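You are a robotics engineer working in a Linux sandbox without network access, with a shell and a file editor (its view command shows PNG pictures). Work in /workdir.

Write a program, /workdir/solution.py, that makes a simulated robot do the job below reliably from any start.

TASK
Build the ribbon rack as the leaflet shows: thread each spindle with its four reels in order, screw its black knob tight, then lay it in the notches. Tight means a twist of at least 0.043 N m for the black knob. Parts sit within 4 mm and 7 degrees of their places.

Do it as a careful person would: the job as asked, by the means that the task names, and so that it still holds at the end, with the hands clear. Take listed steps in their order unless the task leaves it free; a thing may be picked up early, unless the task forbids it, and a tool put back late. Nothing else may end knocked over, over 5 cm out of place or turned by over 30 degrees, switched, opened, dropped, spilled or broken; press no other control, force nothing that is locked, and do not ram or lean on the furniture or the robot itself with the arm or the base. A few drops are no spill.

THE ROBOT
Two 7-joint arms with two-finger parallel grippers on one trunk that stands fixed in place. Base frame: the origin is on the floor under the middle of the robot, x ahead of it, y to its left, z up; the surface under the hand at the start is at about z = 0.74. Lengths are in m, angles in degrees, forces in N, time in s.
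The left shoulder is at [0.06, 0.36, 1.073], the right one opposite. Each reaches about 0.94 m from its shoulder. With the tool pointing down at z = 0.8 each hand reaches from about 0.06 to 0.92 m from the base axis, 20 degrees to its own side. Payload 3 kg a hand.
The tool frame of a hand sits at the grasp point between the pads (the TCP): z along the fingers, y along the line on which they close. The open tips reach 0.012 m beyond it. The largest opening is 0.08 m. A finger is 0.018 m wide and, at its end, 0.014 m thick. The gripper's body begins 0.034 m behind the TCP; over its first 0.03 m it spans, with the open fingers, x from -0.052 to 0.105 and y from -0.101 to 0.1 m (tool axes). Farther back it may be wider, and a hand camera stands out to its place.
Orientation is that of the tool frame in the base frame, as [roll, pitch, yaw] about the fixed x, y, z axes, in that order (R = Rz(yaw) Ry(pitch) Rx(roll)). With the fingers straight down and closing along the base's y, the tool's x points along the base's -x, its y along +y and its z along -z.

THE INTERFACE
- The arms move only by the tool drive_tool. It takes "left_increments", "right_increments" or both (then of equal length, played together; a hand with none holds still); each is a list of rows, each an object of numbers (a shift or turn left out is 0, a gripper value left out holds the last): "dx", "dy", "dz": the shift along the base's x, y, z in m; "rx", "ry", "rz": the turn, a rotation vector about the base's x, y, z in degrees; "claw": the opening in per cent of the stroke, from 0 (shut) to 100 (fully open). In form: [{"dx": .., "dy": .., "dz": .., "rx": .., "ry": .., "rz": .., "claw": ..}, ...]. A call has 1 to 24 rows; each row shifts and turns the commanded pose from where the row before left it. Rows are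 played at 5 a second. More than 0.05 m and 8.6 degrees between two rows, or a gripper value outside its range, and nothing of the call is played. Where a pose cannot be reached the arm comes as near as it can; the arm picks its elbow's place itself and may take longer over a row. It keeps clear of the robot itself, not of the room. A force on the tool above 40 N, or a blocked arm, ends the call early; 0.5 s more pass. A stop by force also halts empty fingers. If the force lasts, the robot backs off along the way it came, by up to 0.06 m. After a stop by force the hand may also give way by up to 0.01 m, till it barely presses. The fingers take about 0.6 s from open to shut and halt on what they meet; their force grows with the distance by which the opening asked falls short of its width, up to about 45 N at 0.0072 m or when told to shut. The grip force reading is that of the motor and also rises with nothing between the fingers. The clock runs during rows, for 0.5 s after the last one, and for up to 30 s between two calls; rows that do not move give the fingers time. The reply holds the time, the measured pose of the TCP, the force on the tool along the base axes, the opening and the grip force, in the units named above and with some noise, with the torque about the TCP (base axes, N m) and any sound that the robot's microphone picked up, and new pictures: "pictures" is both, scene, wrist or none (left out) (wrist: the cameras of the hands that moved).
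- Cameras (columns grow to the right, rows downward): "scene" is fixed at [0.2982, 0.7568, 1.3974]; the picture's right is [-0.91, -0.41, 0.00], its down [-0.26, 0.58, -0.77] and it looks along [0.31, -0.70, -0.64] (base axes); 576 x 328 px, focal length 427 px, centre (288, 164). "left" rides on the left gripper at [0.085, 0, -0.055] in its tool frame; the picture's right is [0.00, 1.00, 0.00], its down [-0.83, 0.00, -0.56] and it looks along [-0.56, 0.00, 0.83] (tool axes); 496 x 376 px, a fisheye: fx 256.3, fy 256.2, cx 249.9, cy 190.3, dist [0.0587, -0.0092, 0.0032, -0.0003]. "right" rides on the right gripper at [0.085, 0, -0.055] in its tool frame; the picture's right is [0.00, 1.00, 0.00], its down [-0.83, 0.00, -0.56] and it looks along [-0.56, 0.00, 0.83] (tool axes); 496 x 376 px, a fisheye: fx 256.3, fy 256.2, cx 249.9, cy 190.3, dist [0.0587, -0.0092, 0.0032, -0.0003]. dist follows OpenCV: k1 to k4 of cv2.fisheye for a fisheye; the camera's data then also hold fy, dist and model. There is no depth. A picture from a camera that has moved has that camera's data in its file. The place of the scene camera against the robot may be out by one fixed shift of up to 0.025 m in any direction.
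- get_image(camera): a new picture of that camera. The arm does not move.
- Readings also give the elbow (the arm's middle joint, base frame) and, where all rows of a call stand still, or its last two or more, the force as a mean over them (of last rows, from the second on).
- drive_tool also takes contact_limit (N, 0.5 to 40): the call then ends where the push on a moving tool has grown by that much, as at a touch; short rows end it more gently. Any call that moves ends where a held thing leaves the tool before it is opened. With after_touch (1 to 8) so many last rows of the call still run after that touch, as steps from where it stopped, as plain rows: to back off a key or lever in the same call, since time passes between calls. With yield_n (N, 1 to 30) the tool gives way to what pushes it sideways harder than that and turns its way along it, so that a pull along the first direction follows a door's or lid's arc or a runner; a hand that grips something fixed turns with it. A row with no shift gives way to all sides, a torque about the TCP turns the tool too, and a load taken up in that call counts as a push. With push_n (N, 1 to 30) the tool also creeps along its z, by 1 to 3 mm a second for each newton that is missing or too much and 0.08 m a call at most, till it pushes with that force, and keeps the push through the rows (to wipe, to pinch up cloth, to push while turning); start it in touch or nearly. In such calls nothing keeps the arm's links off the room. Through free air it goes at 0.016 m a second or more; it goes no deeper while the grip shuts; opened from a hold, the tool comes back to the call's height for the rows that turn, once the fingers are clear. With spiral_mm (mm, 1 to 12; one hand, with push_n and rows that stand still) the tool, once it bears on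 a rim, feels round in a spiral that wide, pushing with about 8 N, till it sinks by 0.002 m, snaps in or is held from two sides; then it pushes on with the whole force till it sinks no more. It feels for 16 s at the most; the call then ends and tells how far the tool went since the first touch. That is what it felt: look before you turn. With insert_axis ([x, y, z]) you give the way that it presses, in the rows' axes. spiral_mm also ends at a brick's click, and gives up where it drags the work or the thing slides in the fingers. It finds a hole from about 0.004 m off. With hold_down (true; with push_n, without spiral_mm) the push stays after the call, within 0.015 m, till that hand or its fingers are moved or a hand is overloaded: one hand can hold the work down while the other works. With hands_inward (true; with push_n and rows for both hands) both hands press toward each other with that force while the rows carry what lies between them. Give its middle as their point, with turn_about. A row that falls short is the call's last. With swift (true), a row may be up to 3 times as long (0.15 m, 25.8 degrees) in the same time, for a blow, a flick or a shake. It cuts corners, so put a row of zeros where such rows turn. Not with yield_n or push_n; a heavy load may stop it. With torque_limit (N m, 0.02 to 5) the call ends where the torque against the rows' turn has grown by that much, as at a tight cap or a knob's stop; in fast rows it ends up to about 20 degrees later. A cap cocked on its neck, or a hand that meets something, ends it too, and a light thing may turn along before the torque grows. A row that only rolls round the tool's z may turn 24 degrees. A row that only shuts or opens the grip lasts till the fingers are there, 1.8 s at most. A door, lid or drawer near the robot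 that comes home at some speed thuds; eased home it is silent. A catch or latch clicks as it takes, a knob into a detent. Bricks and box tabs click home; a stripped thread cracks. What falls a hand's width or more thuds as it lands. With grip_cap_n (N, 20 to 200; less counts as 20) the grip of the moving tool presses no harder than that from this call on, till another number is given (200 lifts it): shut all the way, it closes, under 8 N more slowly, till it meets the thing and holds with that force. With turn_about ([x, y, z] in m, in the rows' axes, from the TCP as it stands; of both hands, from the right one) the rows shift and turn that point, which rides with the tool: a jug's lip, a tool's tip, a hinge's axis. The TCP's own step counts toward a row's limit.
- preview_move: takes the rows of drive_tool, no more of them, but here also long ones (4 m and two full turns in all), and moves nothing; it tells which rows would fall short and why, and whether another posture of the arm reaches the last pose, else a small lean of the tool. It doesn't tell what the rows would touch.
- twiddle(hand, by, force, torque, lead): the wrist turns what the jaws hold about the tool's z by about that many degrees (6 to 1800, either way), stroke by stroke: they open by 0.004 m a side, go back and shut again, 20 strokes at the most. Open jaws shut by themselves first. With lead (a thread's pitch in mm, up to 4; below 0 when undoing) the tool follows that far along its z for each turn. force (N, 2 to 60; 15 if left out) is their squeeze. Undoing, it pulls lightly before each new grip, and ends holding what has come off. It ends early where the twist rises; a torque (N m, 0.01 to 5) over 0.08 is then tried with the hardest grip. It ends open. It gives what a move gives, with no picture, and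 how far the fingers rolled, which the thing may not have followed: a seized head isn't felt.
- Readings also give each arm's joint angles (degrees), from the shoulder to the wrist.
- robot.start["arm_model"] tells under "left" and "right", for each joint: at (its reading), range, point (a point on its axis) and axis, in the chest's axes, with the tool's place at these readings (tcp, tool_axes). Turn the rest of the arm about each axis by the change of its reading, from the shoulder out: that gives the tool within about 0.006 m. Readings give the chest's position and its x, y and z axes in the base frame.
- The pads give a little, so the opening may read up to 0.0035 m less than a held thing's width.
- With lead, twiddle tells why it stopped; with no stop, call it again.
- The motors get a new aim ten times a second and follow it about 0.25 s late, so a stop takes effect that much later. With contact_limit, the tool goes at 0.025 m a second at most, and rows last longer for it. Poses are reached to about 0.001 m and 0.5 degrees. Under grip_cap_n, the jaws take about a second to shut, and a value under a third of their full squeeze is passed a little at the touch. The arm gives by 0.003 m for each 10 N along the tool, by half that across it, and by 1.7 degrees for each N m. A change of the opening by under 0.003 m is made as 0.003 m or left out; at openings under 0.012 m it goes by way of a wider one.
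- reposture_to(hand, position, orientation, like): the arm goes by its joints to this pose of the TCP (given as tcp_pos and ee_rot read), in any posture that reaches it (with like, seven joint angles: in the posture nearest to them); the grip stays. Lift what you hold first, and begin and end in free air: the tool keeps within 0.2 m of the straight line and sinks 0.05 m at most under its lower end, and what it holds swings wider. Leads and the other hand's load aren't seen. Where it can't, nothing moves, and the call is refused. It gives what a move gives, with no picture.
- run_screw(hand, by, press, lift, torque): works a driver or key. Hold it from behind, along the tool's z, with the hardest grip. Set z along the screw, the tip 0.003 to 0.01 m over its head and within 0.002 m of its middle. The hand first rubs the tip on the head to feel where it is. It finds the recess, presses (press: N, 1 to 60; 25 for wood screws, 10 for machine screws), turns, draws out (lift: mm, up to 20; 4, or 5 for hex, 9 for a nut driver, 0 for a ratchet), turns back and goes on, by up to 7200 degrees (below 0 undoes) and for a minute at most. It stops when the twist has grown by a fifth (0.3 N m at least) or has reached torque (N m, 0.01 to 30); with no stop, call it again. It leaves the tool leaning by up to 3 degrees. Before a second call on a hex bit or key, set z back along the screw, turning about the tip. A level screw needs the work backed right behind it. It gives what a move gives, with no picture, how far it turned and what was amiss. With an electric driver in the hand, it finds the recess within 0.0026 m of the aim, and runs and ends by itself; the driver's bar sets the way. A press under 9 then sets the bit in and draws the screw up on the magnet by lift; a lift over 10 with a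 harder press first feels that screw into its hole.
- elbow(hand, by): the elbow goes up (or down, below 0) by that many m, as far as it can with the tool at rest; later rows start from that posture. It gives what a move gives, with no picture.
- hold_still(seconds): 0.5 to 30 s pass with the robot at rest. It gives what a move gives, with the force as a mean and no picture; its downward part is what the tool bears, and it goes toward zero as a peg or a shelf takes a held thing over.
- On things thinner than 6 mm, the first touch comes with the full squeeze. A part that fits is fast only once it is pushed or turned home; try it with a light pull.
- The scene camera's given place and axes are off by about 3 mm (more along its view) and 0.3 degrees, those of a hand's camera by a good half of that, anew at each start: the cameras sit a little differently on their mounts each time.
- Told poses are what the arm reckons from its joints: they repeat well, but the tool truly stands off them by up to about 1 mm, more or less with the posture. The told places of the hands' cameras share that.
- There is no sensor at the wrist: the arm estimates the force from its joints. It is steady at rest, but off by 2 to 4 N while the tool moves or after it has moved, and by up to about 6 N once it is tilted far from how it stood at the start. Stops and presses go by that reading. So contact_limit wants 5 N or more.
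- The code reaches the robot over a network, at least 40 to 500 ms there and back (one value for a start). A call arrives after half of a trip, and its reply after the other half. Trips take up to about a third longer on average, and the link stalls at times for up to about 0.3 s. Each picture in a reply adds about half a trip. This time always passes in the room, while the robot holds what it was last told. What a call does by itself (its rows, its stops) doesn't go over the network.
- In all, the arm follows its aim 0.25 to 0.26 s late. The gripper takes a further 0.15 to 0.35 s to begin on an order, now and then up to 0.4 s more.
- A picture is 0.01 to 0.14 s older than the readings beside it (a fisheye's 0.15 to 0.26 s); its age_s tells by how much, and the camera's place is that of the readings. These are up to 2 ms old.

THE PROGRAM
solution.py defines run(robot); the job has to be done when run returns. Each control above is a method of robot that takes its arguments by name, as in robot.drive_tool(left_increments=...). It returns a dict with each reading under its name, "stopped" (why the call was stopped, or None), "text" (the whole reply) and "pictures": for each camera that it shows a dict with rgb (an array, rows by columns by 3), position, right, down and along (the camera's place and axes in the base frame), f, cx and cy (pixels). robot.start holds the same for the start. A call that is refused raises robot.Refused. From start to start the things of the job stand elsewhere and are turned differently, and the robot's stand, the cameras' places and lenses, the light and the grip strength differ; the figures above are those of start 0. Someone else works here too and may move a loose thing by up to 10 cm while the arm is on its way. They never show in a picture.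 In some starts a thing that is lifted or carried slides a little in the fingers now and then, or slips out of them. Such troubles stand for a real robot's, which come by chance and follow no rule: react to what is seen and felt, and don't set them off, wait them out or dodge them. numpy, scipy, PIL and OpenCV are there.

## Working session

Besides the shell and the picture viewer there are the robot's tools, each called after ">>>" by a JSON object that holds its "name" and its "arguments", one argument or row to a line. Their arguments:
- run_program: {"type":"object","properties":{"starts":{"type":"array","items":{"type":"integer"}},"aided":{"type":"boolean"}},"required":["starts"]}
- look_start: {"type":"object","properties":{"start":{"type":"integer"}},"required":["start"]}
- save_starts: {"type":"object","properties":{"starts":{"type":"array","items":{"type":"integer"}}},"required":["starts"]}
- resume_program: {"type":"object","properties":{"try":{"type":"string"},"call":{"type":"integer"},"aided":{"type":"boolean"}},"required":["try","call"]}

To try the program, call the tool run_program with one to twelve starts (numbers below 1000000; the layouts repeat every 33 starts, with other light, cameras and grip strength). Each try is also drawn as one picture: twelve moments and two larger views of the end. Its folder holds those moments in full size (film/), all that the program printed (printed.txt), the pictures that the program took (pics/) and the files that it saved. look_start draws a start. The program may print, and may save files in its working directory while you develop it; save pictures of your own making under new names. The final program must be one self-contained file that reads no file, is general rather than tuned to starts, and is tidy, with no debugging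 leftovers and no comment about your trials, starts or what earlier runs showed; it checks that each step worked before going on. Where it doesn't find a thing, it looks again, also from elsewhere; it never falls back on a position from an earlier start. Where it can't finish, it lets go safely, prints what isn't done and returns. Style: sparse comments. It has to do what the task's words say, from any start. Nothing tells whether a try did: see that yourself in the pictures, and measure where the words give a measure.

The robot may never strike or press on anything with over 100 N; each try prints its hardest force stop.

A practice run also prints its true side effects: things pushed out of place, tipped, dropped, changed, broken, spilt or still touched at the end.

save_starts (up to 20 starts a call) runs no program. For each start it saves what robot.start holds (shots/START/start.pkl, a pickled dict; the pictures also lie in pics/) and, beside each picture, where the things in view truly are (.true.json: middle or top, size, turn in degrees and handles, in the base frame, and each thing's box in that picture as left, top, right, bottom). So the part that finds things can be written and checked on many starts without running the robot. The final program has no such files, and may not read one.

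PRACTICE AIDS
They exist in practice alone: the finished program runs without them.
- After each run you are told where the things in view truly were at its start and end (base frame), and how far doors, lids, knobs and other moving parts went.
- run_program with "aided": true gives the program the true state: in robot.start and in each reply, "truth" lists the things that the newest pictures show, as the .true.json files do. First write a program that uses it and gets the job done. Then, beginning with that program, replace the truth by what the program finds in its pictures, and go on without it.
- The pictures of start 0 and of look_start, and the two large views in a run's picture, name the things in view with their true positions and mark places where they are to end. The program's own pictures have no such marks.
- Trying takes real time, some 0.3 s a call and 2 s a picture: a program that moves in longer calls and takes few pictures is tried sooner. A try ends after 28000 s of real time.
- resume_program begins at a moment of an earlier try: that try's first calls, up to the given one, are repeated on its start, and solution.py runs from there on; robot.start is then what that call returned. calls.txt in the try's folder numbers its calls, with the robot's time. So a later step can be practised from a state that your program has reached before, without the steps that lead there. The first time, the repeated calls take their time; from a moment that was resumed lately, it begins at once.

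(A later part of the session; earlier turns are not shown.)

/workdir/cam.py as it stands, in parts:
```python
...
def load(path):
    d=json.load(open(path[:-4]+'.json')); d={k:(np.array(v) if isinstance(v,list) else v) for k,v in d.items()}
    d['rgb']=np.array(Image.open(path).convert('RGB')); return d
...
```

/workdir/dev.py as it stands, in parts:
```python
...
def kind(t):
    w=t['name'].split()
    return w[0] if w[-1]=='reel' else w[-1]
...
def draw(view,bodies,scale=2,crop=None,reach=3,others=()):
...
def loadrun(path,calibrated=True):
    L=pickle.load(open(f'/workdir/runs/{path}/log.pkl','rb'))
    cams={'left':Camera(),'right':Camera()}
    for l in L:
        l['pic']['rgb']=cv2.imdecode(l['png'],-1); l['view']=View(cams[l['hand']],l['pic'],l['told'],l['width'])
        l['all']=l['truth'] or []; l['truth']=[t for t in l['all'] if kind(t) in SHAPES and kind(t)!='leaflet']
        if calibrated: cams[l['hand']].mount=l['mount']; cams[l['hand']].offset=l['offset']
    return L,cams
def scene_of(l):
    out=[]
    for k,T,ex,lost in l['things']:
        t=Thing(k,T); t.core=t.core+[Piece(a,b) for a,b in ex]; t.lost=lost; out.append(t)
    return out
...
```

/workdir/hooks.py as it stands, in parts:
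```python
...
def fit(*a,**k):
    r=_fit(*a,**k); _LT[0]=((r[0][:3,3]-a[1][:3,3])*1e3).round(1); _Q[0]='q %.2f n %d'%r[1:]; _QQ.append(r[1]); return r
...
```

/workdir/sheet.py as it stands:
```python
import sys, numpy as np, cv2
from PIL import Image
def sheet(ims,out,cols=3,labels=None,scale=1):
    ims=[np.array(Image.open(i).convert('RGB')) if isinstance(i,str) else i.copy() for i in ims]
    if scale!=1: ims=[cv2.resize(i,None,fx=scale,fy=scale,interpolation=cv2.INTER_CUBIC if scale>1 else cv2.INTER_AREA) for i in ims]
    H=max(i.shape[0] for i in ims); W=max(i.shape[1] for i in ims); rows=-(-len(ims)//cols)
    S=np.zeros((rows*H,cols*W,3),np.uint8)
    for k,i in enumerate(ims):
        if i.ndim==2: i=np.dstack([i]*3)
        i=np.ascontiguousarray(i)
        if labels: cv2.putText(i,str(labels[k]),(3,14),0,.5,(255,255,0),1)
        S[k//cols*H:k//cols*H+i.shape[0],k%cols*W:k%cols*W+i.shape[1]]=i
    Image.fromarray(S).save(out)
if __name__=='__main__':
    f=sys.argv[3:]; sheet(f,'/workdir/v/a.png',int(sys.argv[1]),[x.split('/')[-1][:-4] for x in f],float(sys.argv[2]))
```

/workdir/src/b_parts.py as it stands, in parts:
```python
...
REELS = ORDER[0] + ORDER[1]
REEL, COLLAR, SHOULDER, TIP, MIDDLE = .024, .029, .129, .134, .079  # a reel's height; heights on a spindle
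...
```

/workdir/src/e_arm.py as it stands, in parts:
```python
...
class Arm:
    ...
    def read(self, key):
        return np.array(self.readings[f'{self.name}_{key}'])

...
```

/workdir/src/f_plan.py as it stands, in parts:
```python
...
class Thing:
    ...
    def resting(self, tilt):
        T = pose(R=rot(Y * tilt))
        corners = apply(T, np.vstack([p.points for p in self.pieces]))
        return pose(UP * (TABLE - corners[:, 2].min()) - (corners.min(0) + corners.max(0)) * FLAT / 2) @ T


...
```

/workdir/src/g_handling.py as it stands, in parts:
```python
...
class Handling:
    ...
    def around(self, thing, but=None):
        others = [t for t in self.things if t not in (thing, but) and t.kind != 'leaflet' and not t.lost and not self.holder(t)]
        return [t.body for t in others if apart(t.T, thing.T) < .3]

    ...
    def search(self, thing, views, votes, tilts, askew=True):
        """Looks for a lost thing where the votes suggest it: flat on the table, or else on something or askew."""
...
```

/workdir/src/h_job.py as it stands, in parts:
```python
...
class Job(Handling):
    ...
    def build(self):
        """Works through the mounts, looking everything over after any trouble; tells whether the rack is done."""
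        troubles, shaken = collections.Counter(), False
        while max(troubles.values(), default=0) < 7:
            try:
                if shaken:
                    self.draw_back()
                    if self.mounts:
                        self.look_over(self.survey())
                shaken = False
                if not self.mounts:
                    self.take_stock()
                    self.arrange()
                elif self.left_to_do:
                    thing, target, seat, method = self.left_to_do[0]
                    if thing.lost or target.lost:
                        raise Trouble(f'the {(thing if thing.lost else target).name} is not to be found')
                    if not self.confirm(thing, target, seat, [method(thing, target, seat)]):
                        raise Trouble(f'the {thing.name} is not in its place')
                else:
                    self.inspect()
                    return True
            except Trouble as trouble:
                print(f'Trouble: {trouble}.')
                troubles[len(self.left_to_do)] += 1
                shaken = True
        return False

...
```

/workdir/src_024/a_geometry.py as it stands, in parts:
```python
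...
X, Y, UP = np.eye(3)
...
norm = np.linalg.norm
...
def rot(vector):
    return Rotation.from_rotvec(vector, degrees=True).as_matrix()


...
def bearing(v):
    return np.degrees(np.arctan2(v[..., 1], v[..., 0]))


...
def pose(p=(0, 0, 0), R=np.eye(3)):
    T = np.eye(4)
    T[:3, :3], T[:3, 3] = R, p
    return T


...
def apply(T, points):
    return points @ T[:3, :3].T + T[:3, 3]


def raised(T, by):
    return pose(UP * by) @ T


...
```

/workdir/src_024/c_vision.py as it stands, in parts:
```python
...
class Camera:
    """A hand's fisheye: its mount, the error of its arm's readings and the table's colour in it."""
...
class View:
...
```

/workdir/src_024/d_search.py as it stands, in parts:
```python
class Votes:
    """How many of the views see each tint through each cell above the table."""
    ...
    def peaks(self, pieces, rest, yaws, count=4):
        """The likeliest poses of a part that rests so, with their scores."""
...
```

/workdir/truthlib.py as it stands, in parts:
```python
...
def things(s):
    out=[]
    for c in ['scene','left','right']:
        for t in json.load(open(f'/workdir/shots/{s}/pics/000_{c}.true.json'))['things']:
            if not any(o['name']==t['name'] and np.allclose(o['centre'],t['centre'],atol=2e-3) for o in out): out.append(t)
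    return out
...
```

```bash
cd /workdir; for s in 33 45 46 47 48 49 50 51 52 53 54 55; do echo "== $s"; grep -E "Trouble|search|shove|hand_over|stopped in|Not done|built" runs/032_start$s/printed.txt | sed -E 's/ +/ /g; s/the commanded pose.*//; s/Trouble: //' | cut -c1-130 | uniq -c | sed -E 's/^ *1 //' | head -24; done
```

```text
== 33
[382] #65 t597 hand_over done
 [482] drive_tool travel/move/drive ['stopped in row 5 (left hand): the held thing left the tool; 
the purple reel slipped out.
[541] #98 t805 search purple lost False [0.8293 0.1721 0.74 ] tilt 0 err [-0.7 0.1 0. ]
[743] #127 t1157 hand_over done
The rack is built.
== 45
TEST dropped the front knob (0 parts) at [ 0.62 -0.14 0.914] row 7.
[402] #75 t692 hand_over done
[698] #121 t1194 hand_over done
The rack is built.
== 46
TEST dropped the cheek (0 parts) at [0.664 0.162 0.794] row 4.
[127] #29 t198 search cheek lost True [0.6636 0.1623 0.794 ] tilt 0 err [-0.6 20.3 71. ]
the cheek is not to be found.
[192] #43 t297 search cheek lost True [0.6636 0.1623 0.794 ] tilt 0 err [-0.6 20.3 71. ]
the cheek is not to be found.
[256] #57 t395 search cheek lost True [0.6636 0.1623 0.794 ] tilt 0 err [-0.6 20.3 71. ]
the cheek is not to be found.
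[320] #71 t492 search cheek lost True [0.6636 0.1623 0.794 ] tilt 0 err [-0.6 20.3 71. ]
the cheek is not to be found.
[386] #85 t592 search cheek lost True [0.6636 0.1623 0.794 ] tilt 0 err [-0.6 20.3 71. ]
the cheek is not to be found.
[446] #99 t686 search cheek lost True [0.6636 0.1623 0.794 ] tilt 0 err [-0.6 20.3 71. ]
the cheek is not to be found.
Not done: the cheek is not on the base; the cheek is not on the base; the red reel is not on the front spindle; the orange reel is
== 47
[377] #64 t564 hand_over done
TEST dropped the back spindle (0 parts) at [0.65 0.021 0.843] row 11.
[467] #83 t693 search spindle lost False [0.6131 0.0168 0.7592] tilt 96 err [ 0. -0.1 -0.1]
[495] #87 t755 hand_over done
[771] #129 t1170 hand_over done
The rack is built.
== 48
TEST dropped the front spindle (0 parts) at [ 0.68 -0.084 0.843] row 6.
[176] #37 t293 search spindle lost False [0.7571 0.0005 0.7572] tilt 82 err [-0. -0.2 0.8]
[202] #41 t364 hand_over done
 [328] drive_tool travel/move/drive ['stopped in row 6 (left hand): the held thing left the tool; 
the front knob slipped out.
[385] #79 t641 search knob lost False [0.5267 0.2508 0.7548] tilt 90 err [-0. 0.2 -0.2]
TEST dropped the front knob (0 parts) at [0.584 0.408 0.798] row 10.
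[456] #95 t775 search knob lost False [0.6329 0.3207 0.7548] tilt 90 err [-0.4 -0.6 -0.2]
[659] #122 t1169 hand_over done
[956] #169 t1691 hand_over done
The rack is built.
== 49
TEST dropped the cheek (0 parts) at [0.71 0.063 0.794] row 18.
[132] #29 t214 search cheek lost False [0.7426 0.1001 0.7581] tilt 91 err [-0.4 -0.3 -0.5]
[141] #29 t252 shove cheek pushed True
no way to stand the cheek on a free place.
[206] #43 t349 search cheek lost False [0.8123 0.1692 0.7445] tilt 90 err [-0.8 -0.4 0.5]
[206] #43 t349 shove cheek pushed False
no way to stand the cheek on a free place.
[270] #57 t452 shove cheek pushed False
no way to stand the cheek on a free place.
[330] #71 t545 shove cheek pushed False
no way to stand the cheek on a free place.
[395] #85 t646 shove cheek pushed False
no way to stand the cheek on a free place.
[455] #99 t738 shove cheek pushed False
no way to stand the cheek on a free place.
Not done: the cheek is not on the base; the cheek is not on the base; the red reel is not on the front spindle; the orange reel is
== 50
TEST dropped the orange reel (0 parts) at [ 0.55 -0.239 0.915] row 11.
[211] #46 t355 search orange lost False [ 0.7462 -0.4975 0.7651] tilt 90 err [0.5 0.3 0.1]
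TEST dropped the front spindle (5 parts) at [ 0.576 -0.176 0.863] row 0.
      2 [498] #97 t868 search spindle lost True [ 0.5763 -0.1759 0.8632] tilt 9 err [ 69.3 -412. 122.5]
the front spindle is not to be found.
      2 [557] #111 t995 search spindle lost True [ 0.5763 -0.1759 0.8632] tilt 9 err [ 69.3 -412. 122.5]
the front spindle is not to be found.
      2 [619] #125 t1127 search spindle lost True [ 0.5763 -0.1759 0.8632] tilt 9 err [ 69.3 -412. 122.5]
the front spindle is not to be found.
      2 [685] #139 t1267 search spindle lost True [ 0.5763 -0.1759 0.8632] tilt 9 err [ 69.3 -412. 122.5]
the front spindle is not to be found.
      2 [751] #153 t1406 search spindle lost True [ 0.5763 -0.1759 0.8632] tilt 9 err [ 69.3 -412. 122.5]
the front spindle is not to be found.
      2 [813] #167 t1538 search spindle lost True [ 0.5763 -0.1759 0.8632] tilt 9 err [ 69.3 -412. 122.5]
the front spindle is not to be found.
Not done: the front spindle is not on the base; the teal reel is not on the back spindle; the blue reel is not on the back spindle
== 51
TEST dropped the cheek (0 parts) at [0.709 0.125 0.841] row 2.
[127] #29 t215 search cheek lost False [0.6906 0.2007 0.7665] tilt 110 err [-0. 0.5 -0.3]
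[136] #29 t252 shove cheek pushed True
no way to stand the cheek on a free place.
[197] #43 t348 search cheek lost False [0.645 0.2083 0.769 ] tilt 112 err [-0.6 0.7 -1.1]
[206] #43 t384 shove cheek pushed True
no way to stand the cheek on a free place.
[267] #57 t481 search cheek lost False [0.6082 0.2392 0.7601] tilt 104 err [-0.4 0.2 -0.3]
[274] #57 t514 shove cheek pushed True
no way to stand the cheek on a free place.
[333] #71 t607 search spindle lost False [0.5425 0.2165 0.74 ] tilt 0 err [-0.5 -0.5 -0. ]
[333] #71 t607 search cheek lost False [0.5879 0.2077 0.7659] tilt 106 err [ 0.3 0.6 -1. ]
[342] #71 t649 shove cheek pushed True
no way to stand the cheek on a free place.
[401] #85 t742 search cheek lost False [0.5762 0.2109 0.7575] tilt 99 err [-0.2 -0.1 -0.7]
the cheek is not where it was.
[493] #104 t894 search cheek lost False [0.5752 0.2175 0.7445] tilt 90 err [-0. 0.5 0.5]
[528] #108 t970 hand_over done
[844] #158 t1481 hand_over done
[1143] #205 t1977 hand_over done
TEST dropped the back spindle (5 parts) at [0.761 0.079 0.874] row 0.
[1206] #219 t2078 search spindle lost False [0.7598 0.0802 0.7936] tilt 89 err [ 0.5 0.7 -1.6]
The rack is built.
== 52
TEST dropped the cheek (0 parts) at [0.719 0.21 0.902] row 5.
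[125] #29 t210 search cheek lost False [0.7347 0.2719 0.7598] tilt 90 err [ 0.1 -0.3 -0.3]
[125] #29 t210 shove cheek pushed False
no way to stand the cheek on a free place.
[183] #43 t312 shove cheek pushed False
no way to stand the cheek on a free place.
[241] #57 t409 shove cheek pushed False
no way to stand the cheek on a free place.
[303] #71 t512 shove cheek pushed False
no way to stand the cheek on a free place.
[367] #85 t618 shove cheek pushed False
no way to stand the cheek on a free place.
[431] #99 t722 shove cheek pushed False
no way to stand the cheek on a free place.
Not done: the cheek is not on the base; the cheek is not on the base; the red reel is not on the front spindle; the orange reel is
== 53
TEST dropped the cheek (0 parts) at [0.68 0.133 0.842] row 9.
[135] #29 t208 search cheek lost False [0.6904 0.1777 0.7542] tilt 1 err [0.5 1.2 0.2]
 [285] drive_tool travel/move/drive ['stopped in row 5 (left hand): the held thing left the tool; 
the green reel slipped out.
[345] #72 t498 search green lost False [0.8374 0.068 0.74 ] tilt 0 err [1.4 1. 0. ]
[523] #96 t807 hand_over done
the blue reel has moved in the fingers.
 [648] drive_tool travel/move/drive ['stopped in row 4 (right hand): the held thing left the tool; 
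TEST dropped the blue reel (0 parts) at [ 0.62 -0.279 0.865] row 4.
[715] #136 t1068 search blue lost False [ 0.6177 -0.2785 0.74 ] tilt 0 err [0.7 0.5 0. ]
 [728] drive_tool travel/move/drive ['heard: thud', 'stopped in row 6 (right hand): the held thing left the tool; 
the blue reel slipped out.
[791] #152 t1182 search blue lost False [ 0.6194 -0.2784 0.74 ] tilt 0 err [1.4 0.6 0. ]
TEST dropped the pink reel (0 parts) at [ 0.693 -0.001 0.915] row 5.
[918] #178 t1356 search pink lost False [ 0.636 -0.0046 0.74 ] tilt 0 err [1. 0.4 0. ]
TEST dropped the back spindle (5 parts) at [0.692 0.075 0.89 ] row 8.
[1152] #214 t1737 search spindle lost False [0.6965 0.0064 0.7651] tilt 90 err [0.8 1.4 1.1]
The rack is built.
== 54
the front knob is not where it was.
[271] #60 t450 search knob lost False [0.6924 0.3764 0.74 ] tilt 0 err [-0.6 -0.6 0.5]
[439] #80 t798 hand_over done
TEST dropped the back spindle (0 parts) at [ 0.62 -0.08 0.783] row 0.
[531] #99 t953 search spindle lost False [ 0.6107 -0.0522 0.7592] tilt 96 err [-0.7 -0.4 -0.1]
[559] #103 t1019 hand_over done
TEST dropped the back spindle (5 parts) at [0.681 0.09 0.907] row 13.
[885] #157 t1607 search spindle lost False [ 0.8857 -0.0795 0.7651] tilt 90 err [-1.5 -1. 1.1]
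The rack is built.
== 55
TEST dropped the cheek (0 parts) at [0.662 0.095 0.794] row 10.
[122] #29 t205 search cheek lost False [0.6536 0.0888 0.7594] tilt 90 err [-0.3 0.4 -0.4]
[131] #29 t239 shove cheek pushed True
no way to stand the cheek on a free place.
[196] #43 t339 search cheek lost False [0.6945 0.1037 0.7595] tilt 90 err [ 0.1 0.3 -0.2]
[201] #43 t366 shove cheek pushed True
no way to stand the cheek on a free place.
[263] #57 t462 search cheek lost False [0.7238 0.0881 0.7592] tilt 89 err [ 0.5 -0. -0. ]
[272] #57 t496 shove cheek pushed True
no way to stand the cheek on a free place.
[331] #71 t584 search cheek lost False [0.7625 0.1073 0.7582] tilt 87 err [-0.6 0.8 -0.2]
[365] #75 t653 hand_over done
TEST dropped the cheek (0 parts) at [ 0.676 -0.031 0.843] row 6.
[455] #93 t790 search cheek lost False [0.6781 0.0899 0.761 ] tilt 91 err [-0.2 0.5 0.4]
[464] #93 t827 shove cheek pushed True
no way to stand the cheek on a free place.
[525] #107 t919 search cheek lost False [0.7628 0.1102 0.7445] tilt 90 err [-0.4 -0.3 0.5]
[556] #111 t988 hand_over done
[854] #156 t1467 hand_over done
TEST dropped the back spindle (0 parts) at [0.57 0.22 0.783] row 4.
[945] #175 t1600 search spindle lost True [0.5702 0.2203 0.7832] tilt 1 err [-55.2 53.9 84.2]
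the back spindle is not to be found.
[1005] #189 t1700 search spindle lost True [0.5702 0.2203 0.7832] tilt 1 err [-55.2 53.9 84.2]
the back spindle is not to be found.
```

```bash
cd /workdir && python3 - <<'EOF'
from dev import *
ims=[]; lab=[]
for run,first,name,ns in (('032_start46',16,'notched',(1,2,6)),('032_start55',162,'spindle',(1,2,6)),('032_start52',16,'notched',(0,1,2))):
    L,_=loadrun(run)
    for n in ns:
        ims.append(np.uint8(L[first+n]['view'].rgb)); lab.append(f'{run} {first+n}')
    print([t for t in L[first+13]['all']+L[first+2]['all'] if name in t['name']][-2:])
sheet(ims,'/workdir/v/a.png',3,lab)
EOF
```

```text
[{'name': 'notched cheek', 'centre': [0.695, 0.323, 0.783], 'size': [0.009, 0.12, 0.07], 'yaw': -96.0, 'tilt': 0, 'foot_top_z': [0.748, 0.818]}, {'name': 'notched cheek', 'centre': [0.664, 0.142, 0.758], 'size': [0.009, 0.12, 0.07], 'yaw': 54.0, 'tilt': 90, 'foot_top_z': [0.754, 0.763]}]
[{'name': 'wooden spindle', 'centre': [0.625, 0.166, 0.766], 'size': [0.036, 0.036, 0.134], 'yaw': 2.0, 'tilt': 97, 'foot_top_z': [0.736, 0.797]}, {'name': 'wooden spindle', 'centre': [0.645, 0.0, 0.796], 'size': [0.036, 0.036, 0.134], 'yaw': -179.0, 'tilt': 90, 'foot_top_z': [0.774, 0.818]}]
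[{'name': 'notched cheek', 'centre': [0.729, 0.357, 0.783], 'size': [0.009, 0.12, 0.07], 'yaw': -95.0, 'tilt': 0, 'foot_top_z': [0.747, 0.818]}, {'name': 'notched cheek', 'centre': [0.739, 0.307, 0.76], 'size': [0.009, 0.12, 0.07], 'yaw': 0.0, 'tilt': 90, 'foot_top_z': [0.756, 0.765]}]
```

View /workdir/v/a.png

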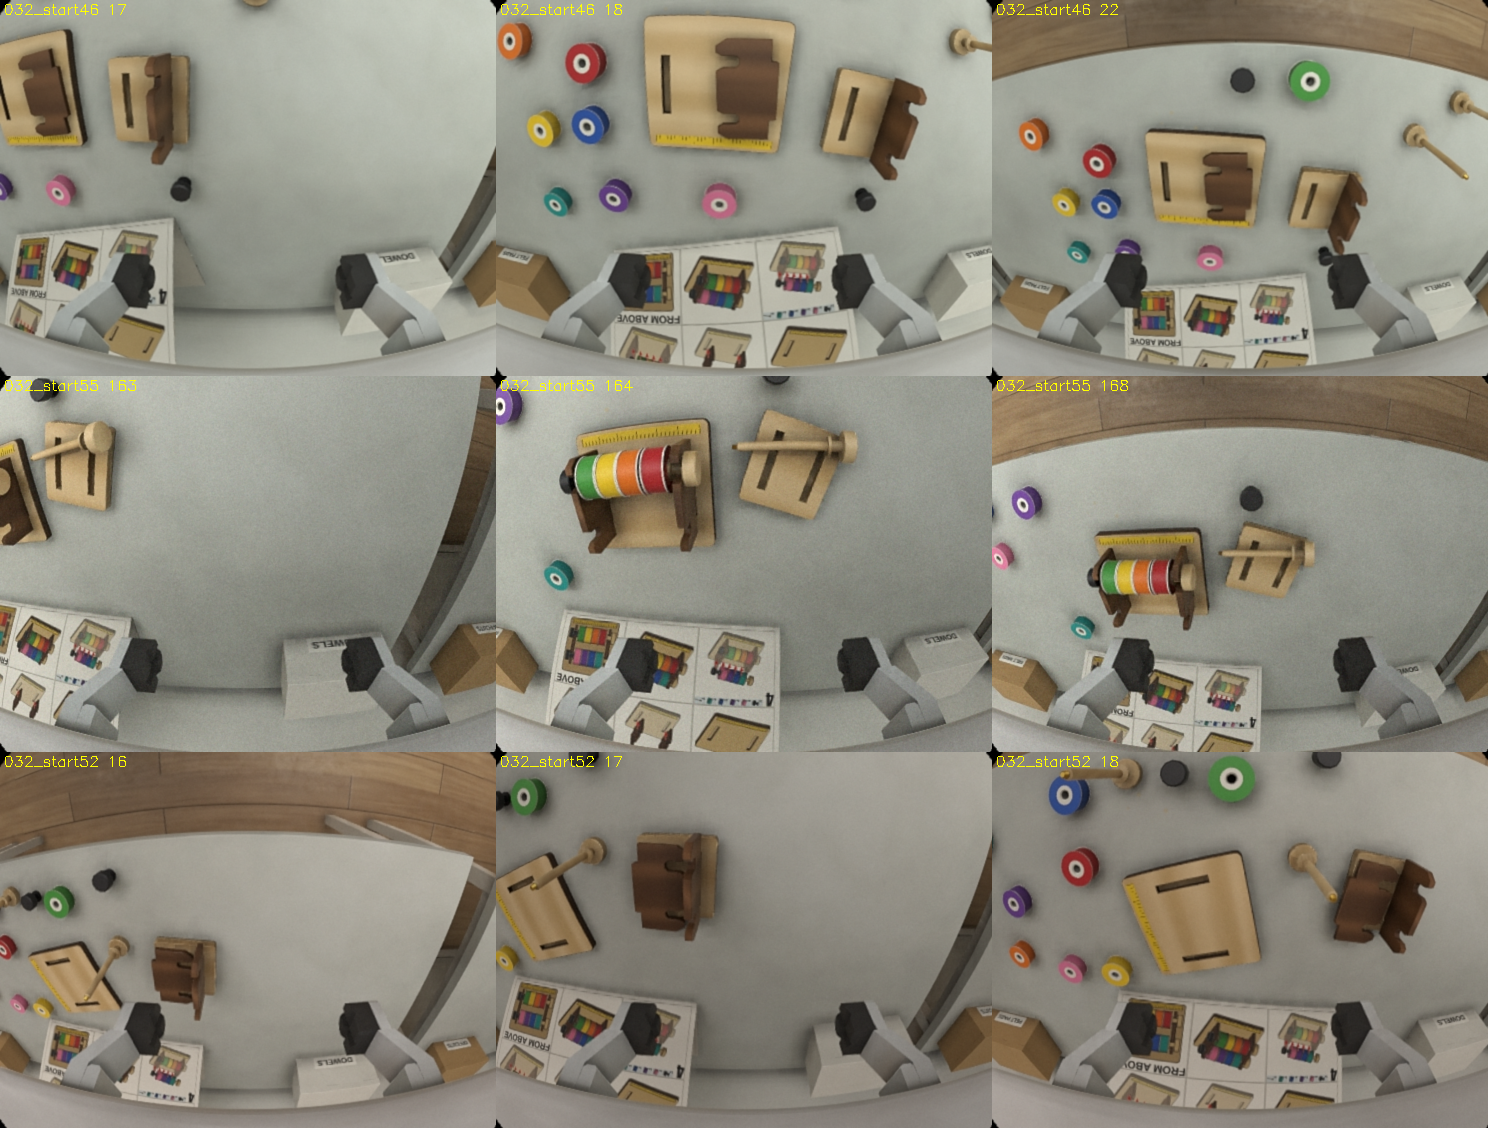

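```bash
cd /workdir && cat > mkcases.py <<'EOF'
# collects every survey after a loss into cases/*.pkl: views, believed scene before the search, truth
from dev import *
import os,re
os.makedirs('cases',exist_ok=True)
for d in sorted(sum((glob.glob(f'runs/{r}_start*') for r in sys.argv[1:]),[])):
    if not os.path.exists(d+'/log.pkl'): continue
    hits=[(int(m.group(1)),m.group(2)) for m in re.finditer(r'#(\d+) t\d+ search (\w+) lost',open(d+'/printed.txt').read()) if int(m.group(1))>13]
    if not hits: continue
    L=pickle.load(open(d+'/log.pkl','rb')); seen=[]
    for n,k in dict.fromkeys(hits):
        V=[l for l in L[n-13:n+1] if l['tag'].endswith('survey')]
        if len(V)<14 or not V[-1]['truth']: continue
        TT={(t['name'],tuple(t['centre'])):t for l in V for t in l['truth']}
        known=[T[:3,3] for kk,T,ex,lost in V[-1]['things'] if kk==k and not lost]
        lost=[i for i,(kk,T,ex,lo) in enumerate(V[-1]['things']) if kk==k and lo]
        if not lost: continue
        key=(k,tuple(sorted(c for nme,c in TT if kind({'name':nme})==k)))
        if key in seen: continue
        seen.append(key)
        pickle.dump(dict(views=V,kind=k,index=lost[0],truth=[t for t in TT.values() if kind(t)==k]),open(f'cases/{d[5:]}_{n}.pkl','wb'))
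EOF
python3 mkcases.py 021 024 025 031 032; ls cases | wc -l
cat > t21.py <<'EOF'
# offline: search on the saved cases
from dev import *
class J(Handling):
    def __init__(s): s.arms=[]
def case(f):
    c=pickle.load(open(f,'rb')); cams={'left':Camera(),'right':Camera()}; V=[]
    for l in c['views']:
        l['pic']['rgb']=cv2.imdecode(l['png'],-1); cams[l['hand']].mount=l['mount']; cams[l['hand']].offset=l['offset']; V.append(View(cams[l['hand']],l['pic'],l['told'],l['width']))
    j=J(); j.things=scene_of(c['views'][-1]); t=j.things[c['index']]
    if t.kind=='spindle' and len(t.core)>4:
        t.core=t.core[:4]; n=(len(c['views'][-1]['things'][c['index']][2])+3)//6
        t.parts={Thing(p,pose()):pose(UP*(COLLAR+i*REEL)) for i,p in enumerate(dict.fromkeys(a for a,b in c['views'][-1]['things'][c['index']][2] if a in REELS))}
        if n==5: t.parts[Thing('knob',pose())]=pose(UP*SHOULDER); t.tilts=[0,90]
    return c,j,t,V
def err(c,t):
    p=apply(t.T,UP*{'cheek':.035,'spindle':.067,'knob':.0155}.get(t.kind,.012)); x=min(c['truth'],key=lambda x:norm(x['centre']-p),default=None)
    return (norm(x['centre']-p)*1e3,x.get('tilt')) if x else (999,None)
if __name__=='__main__':
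  for f in sorted(glob.glob('cases/*'+(sys.argv[2] if sys.argv[2:] else '')+'*'))[int(sys.argv[1])%2::2 if int(sys.argv[1])<2 else 1]:
    c,j,t,V=case(f); t0=time.time(); j.search(t,V,Votes(V),t.tilts); e,tilt=err(c,t)
    q=fit(*t.body,V,(.001,.001,.001,1,1,1),others=j.around(t))[1:]
    print(f[6:-4],t.kind+'+'*bool(t.parts),'LOST' if t.lost else 'ok' if e<3 else 'WRONG',f'e{e:.1f} tilt {tilt}/{np.degrees(np.arccos(np.clip(t.T[2,2],-1,1))):.0f} q{q[0]:.2f} n{q[1]} {time.time()-t0:.0f}s',flush=True)
EOF
(python3 t21.py 0 > /tmp/a0.txt 2>&1 & python3 t21.py 1 > /tmp/a1.txt 2>&1; wait); cat /tmp/a0.txt /tmp/a1.txt | sort | grep -vE "(red|orange|yellow|green|teal|blue|purple|pink) ok .* tilt 0/"
```

```text
81
021_start10_133 knob ok e1.3 tilt 0/0 q0.91 n142 9s
021_start4_118 knob ok e0.9 tilt 0/0 q0.90 n96 9s
021_start7_118 spindle+ LOST e176.4 tilt 90/89 q0.01 n1717 13s
024_start10_152 spindle+ ok e1.4 tilt 90/90 q0.67 n351 16s
024_start15_134 spindle+ ok e1.1 tilt 90/90 q0.77 n1857 16s
024_start21_94 spindle+ LOST e259.8 tilt 0/90 q0.01 n1875 23s
024_start7_105 blue ok e0.4 tilt 21/20 q0.90 n417 5s
025_start25_111 knob ok e0.8 tilt 90/90 q0.89 n127 5s
025_start25_29 cheek ok e0.8 tilt 0/0 q0.91 n378 6s
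025_start25_53 spindle ok e0.9 tilt 96/96 q0.89 n357 7s
025_start26_29 cheek ok e0.7 tilt 0/0 q0.94 n319 6s
025_start26_57 red ok e0.9 tilt 180/0 q0.97 n631 4s
025_start26_93 knob ok e0.3 tilt 90/90 q0.88 n88 7s
025_start27_149 spindle+ LOST e79.2 tilt 0/0 q0.02 n1934 22s
025_start27_156 spindle+ LOST e91.5 tilt 21/0 q0.02 n1878 21s
025_start27_163 spindle+ LOST e78.4 tilt 1/0 q0.02 n1912 20s
025_start27_170 spindle+ LOST e78.4 tilt 1/0 q0.02 n1967 20s
025_start27_177 spindle+ LOST e85.9 tilt 21/0 q0.02 n1936 21s
025_start27_37 spindle ok e1.0 tilt 96/96 q0.86 n618 7s
025_start27_79 knob ok e1.1 tilt 90/90 q0.88 n213 6s
025_start29_111 knob ok e0.4 tilt 90/90 q0.89 n268 5s
025_start29_139 knob WRONG e5.1 tilt 0/178 q0.70 n120 6s
025_start29_153 green LOST e1200.5 tilt 90/0 q0.00 n483 4s
025_start29_29 cheek ok e0.5 tilt 0/0 q0.97 n427 6s
025_start29_53 spindle ok e0.7 tilt 96/96 q0.84 n447 8s
025_start30_126 knob ok e0.9 tilt 90/90 q0.90 n155 8s
025_start30_29 cheek ok e1.2 tilt 0/0 q0.94 n492 7s
025_start30_53 spindle ok e0.5 tilt 96/96 q0.85 n442 7s
025_start32_29 cheek ok e0.2 tilt 0/0 q0.96 n613 6s
025_start32_49 cheek ok e0.7 tilt 0/0 q0.92 n1232 7s
031_start33_34 cheek ok e1.0 tilt 107/108 q0.93 n895 7s
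031_start34_29 cheek ok e1.6 tilt 0/1 q0.82 n652 9s
032_start46_29 cheek LOST e73.9 tilt 90/0 q0.04 n1172 9s
032_start47_83 spindle ok e0.1 tilt 96/96 q0.91 n1171 9s
032_start48_37 spindle ok e0.9 tilt 82/82 q0.89 n950 9s
032_start48_79 knob ok e0.3 tilt 90/90 q0.81 n193 7s
032_start48_95 knob ok e0.8 tilt 90/90 q0.87 n239 8s
032_start49_29 cheek ok e0.8 tilt 90/91 q0.94 n1252 9s
032_start49_43 cheek ok e1.0 tilt 90/90 q0.96 n763 7s
032_start50_46 orange ok e0.5 tilt 90/90 q0.61 n252 4s
032_start50_97 spindle+ LOST e435.4 tilt 0/9 q0.01 n1099 25s
032_start51_104 cheek ok e0.7 tilt 90/90 q0.89 n900 8s
032_start51_219 spindle+ ok e1.7 tilt 90/89 q0.75 n1658 17s
032_start51_29 cheek ok e0.6 tilt 109/110 q0.84 n1028 11s
032_start51_43 cheek ok e1.4 tilt 111/112 q0.86 n919 9s
032_start51_57 cheek ok e0.5 tilt 103/104 q0.89 n838 8s
032_start51_71 cheek ok e1.2 tilt 106/107 q0.86 n936 11s
032_start51_85 cheek ok e0.7 tilt 97/99 q0.88 n707 10s
032_start52_29 cheek ok e0.4 tilt 90/90 q0.75 n744 8s
032_start53_214 spindle+ ok e1.9 tilt 90/90 q0.80 n2251 19s
032_start53_29 cheek ok e1.3 tilt 0/1 q0.85 n1187 7s
032_start54_157 spindle+ ok e2.1 tilt 91/90 q0.73 n1936 21s
032_start54_60 knob ok e1.0 tilt 0/0 q0.90 n249 6s
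032_start54_99 spindle ok e0.8 tilt 96/96 q0.90 n1169 9s
032_start55_107 cheek ok e0.7 tilt 90/90 q0.91 n1090 7s
032_start55_175 spindle LOST e114.2 tilt 97/1 q0.00 n653 10s
032_start55_29 cheek ok e0.6 tilt 90/90 q0.77 n1397 7s
032_start55_43 cheek ok e0.4 tilt 91/90 q0.90 n1311 11s
032_start55_57 cheek ok e0.5 tilt 90/89 q0.92 n1295 7s
032_start55_71 cheek ok e1.0 tilt 89/87 q0.93 n1274 10s
032_start55_93 cheek ok e0.9 tilt 90/91 q0.88 n1199 8s
```

```bash
cd /workdir && cat > t22.py <<'EOF'
from t21 import *
for f in ('032_start46_29','032_start55_175','025_start29_139'):
    c,j,t,V=case(f'cases/{f}.pkl'); votes=Votes(V); print(f,[(x['centre'],x['yaw'],x.get('tilt')) for x in c['truth']]); last=t.T
    for tilt in t.tilts[1:] if t.kind!='knob' else t.tilts:
      for up in (0,.015):
        t.T=raised(t.resting(tilt),up)
        for sc,T in votes.peaks(*t.body,np.arange(0,1 if t.plain else 360,6),6):
            mid=apply(T,t.points).mean(0); d=min(norm(mid[:2]-x['centre'][:2]) for x in c['truth'])
            if d>.04: print('  far',round(sc,2),end=''); continue
            out=[]
            for flip in (0,180):
              for h in (0,.012):
                t.T=raised(pose(mid,rot(UP*flip))@pose(-mid)@T,h)
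                F,q,n=fit(*t.body,V,(.006,.006,.005,6,6,4),others=j.around(t)); t.T=F; out.append((round(err(c,t)[0]),round(float(q),2),n))
            print('\n',tilt,up,round(sc,2),mid.round(3),round(bearing(T[:3,2])),out,end='')
        print()
EOF
python3 t22.py
```

```text
032_start46_29 [([0.695, 0.323, 0.783], -96.0, 0), ([0.664, 0.142, 0.758], 54.0, 90)]

 90 0 0.73 [0.668 0.139 0.745] -90 [(1, 0.9, 1383), (1, 0.9, 1383), (1, 0.51, 1292), (1, 0.52, 1269)]
 90 0 0.35 [0.699 0.327 0.745] -96 [(39, 0.11, 178), (30, 0.17, 462), (38, 0.26, 312), (37, 0.09, 313)]

 90 0.015 0.75 [0.664 0.135 0.76 ] -90 [(1, 0.9, 1383), (1, 0.9, 1384), (1, 0.51, 1268), (1, 0.51, 1270)]
 90 0.015 0.43 [0.701 0.341 0.76 ] 84 [(44, 0.39, 418), (37, 0.33, 461), (30, 0.2, 450), (30, 0.19, 334)]
032_start55_175 [([0.625, 0.166, 0.766], 2.0, 97), ([0.645, 0.0, 0.796], -179.0, 90)]
  far 0.46  far 0.46
 96.3 0 0.45 [0.608 0.156 0.756] 84 [(41, 0.34, 331), (38, 0.24, 297), (59, 0.2, 513), (58, 0.19, 492)]
 96.3 0 0.45 [0.612 0.141 0.756] -24 [(52, 0.41, 222), (53, 0.26, 282), (55, 0.07, 427), (53, 0.05, 468)]  far 0.44  far 0.43
  far 0.48
 96.3 0.015 0.44 [0.608 0.156 0.771] 84 [(36, 0.24, 295), (35, 0.19, 327), (58, 0.2, 463), (53, 0.13, 513)]  far 0.43
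 96.3 0.015 0.43 [0.611 0.181 0.771] 78 [(57, 0.13, 406), (61, 0.13, 413), (33, 0.1, 438), (47, 0.08, 498)]  far 0.42  far 0.42
025_start29_139 [([0.382, -0.608, 0.024], 58.0, 90), ([0.529, 0.376, 0.755], -90.0, 0)]

 0 0 0.75 [0.528 0.376 0.758] 0 [(1, 0.95, 146), (1, 0.94, 146), (1, 0.94, 148), (1, 0.94, 148)]  far 0.27  far 0.24

 0 0.015 0.69 [0.528 0.376 0.773] 0 [(1, 0.94, 146), (26, 0.26, 98), (1, 0.94, 148), (26, 0.23, 101)]  far 0.26

 90 0 0.76 [0.528 0.374 0.754] 90 [(6, 0.55, 115), (8, 0.58, 112), (2, 0.52, 105), (4, 0.47, 103)]  far 0.29  far 0.27

 90 0.015 0.72 [0.528 0.374 0.769] 90 [(8, 0.57, 110), (13, 0.53, 125), (4, 0.46, 103), (14, 0.42, 109)]  far 0.3  far 0.23  far 0.21

 180 0 0.77 [0.528 0.376 0.753] 0 [(5, 0.7, 120), (6, 0.68, 119), (5, 0.68, 117), (6, 0.67, 115)]  far 0.29  far 0.25

 180 0.015 0.69 [0.528 0.376 0.768] 0 [(16, 0.71, 128), (16, 0.69, 132), (16, 0.71, 129), (16, 0.7, 129)]  far 0.26
```

```bash
cd /workdir && cat > t22.py <<'EOF'
from t21 import *
c,j,t,V=case(f'cases/032_start55_175.pkl')
for yaw in (-88,-92,-84,-96):
    t.T=pose((.625,.166,.766),rot(UP*yaw)@rot(Y*97))@pose(-UP*.067)
    F,q,n=fit(*t.body,V,(.006,.006,.005,6,6,4),others=j.around(t)); t.T=F; print(err(c,t),q,n,bearing(F[:3,2]))
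    if yaw==-88: G=F
t.T=G
sheet([draw(V[i],[t.body],3,480,others=j.around(t)) for i in (1,2,3,4,6,10)],'/workdir/v/a.png',3,list('123456'))
EOF
python3 t22.py
```

```text
(np.float64(0.8497419535864974), 97) 0.8439206842608943 378 -86.4209223315461
(np.float64(0.8496994616024428), 97) 0.8448169056163888 377 -86.44153361788852
(np.float64(0.8456063873722003), 97) 0.8422884054708586 378 -86.3899849878608
(np.float64(0.8788291075733589), 97) 0.8487948537838906 374 -86.45796820950825
```

View /workdir/v/a.png

```text
read_image /workdir/v/a.png failed: ret.returncode=1, ret.stderr=b'convert: the picture is 4464x2256 pixels; each side may be at most 4096\n'
```

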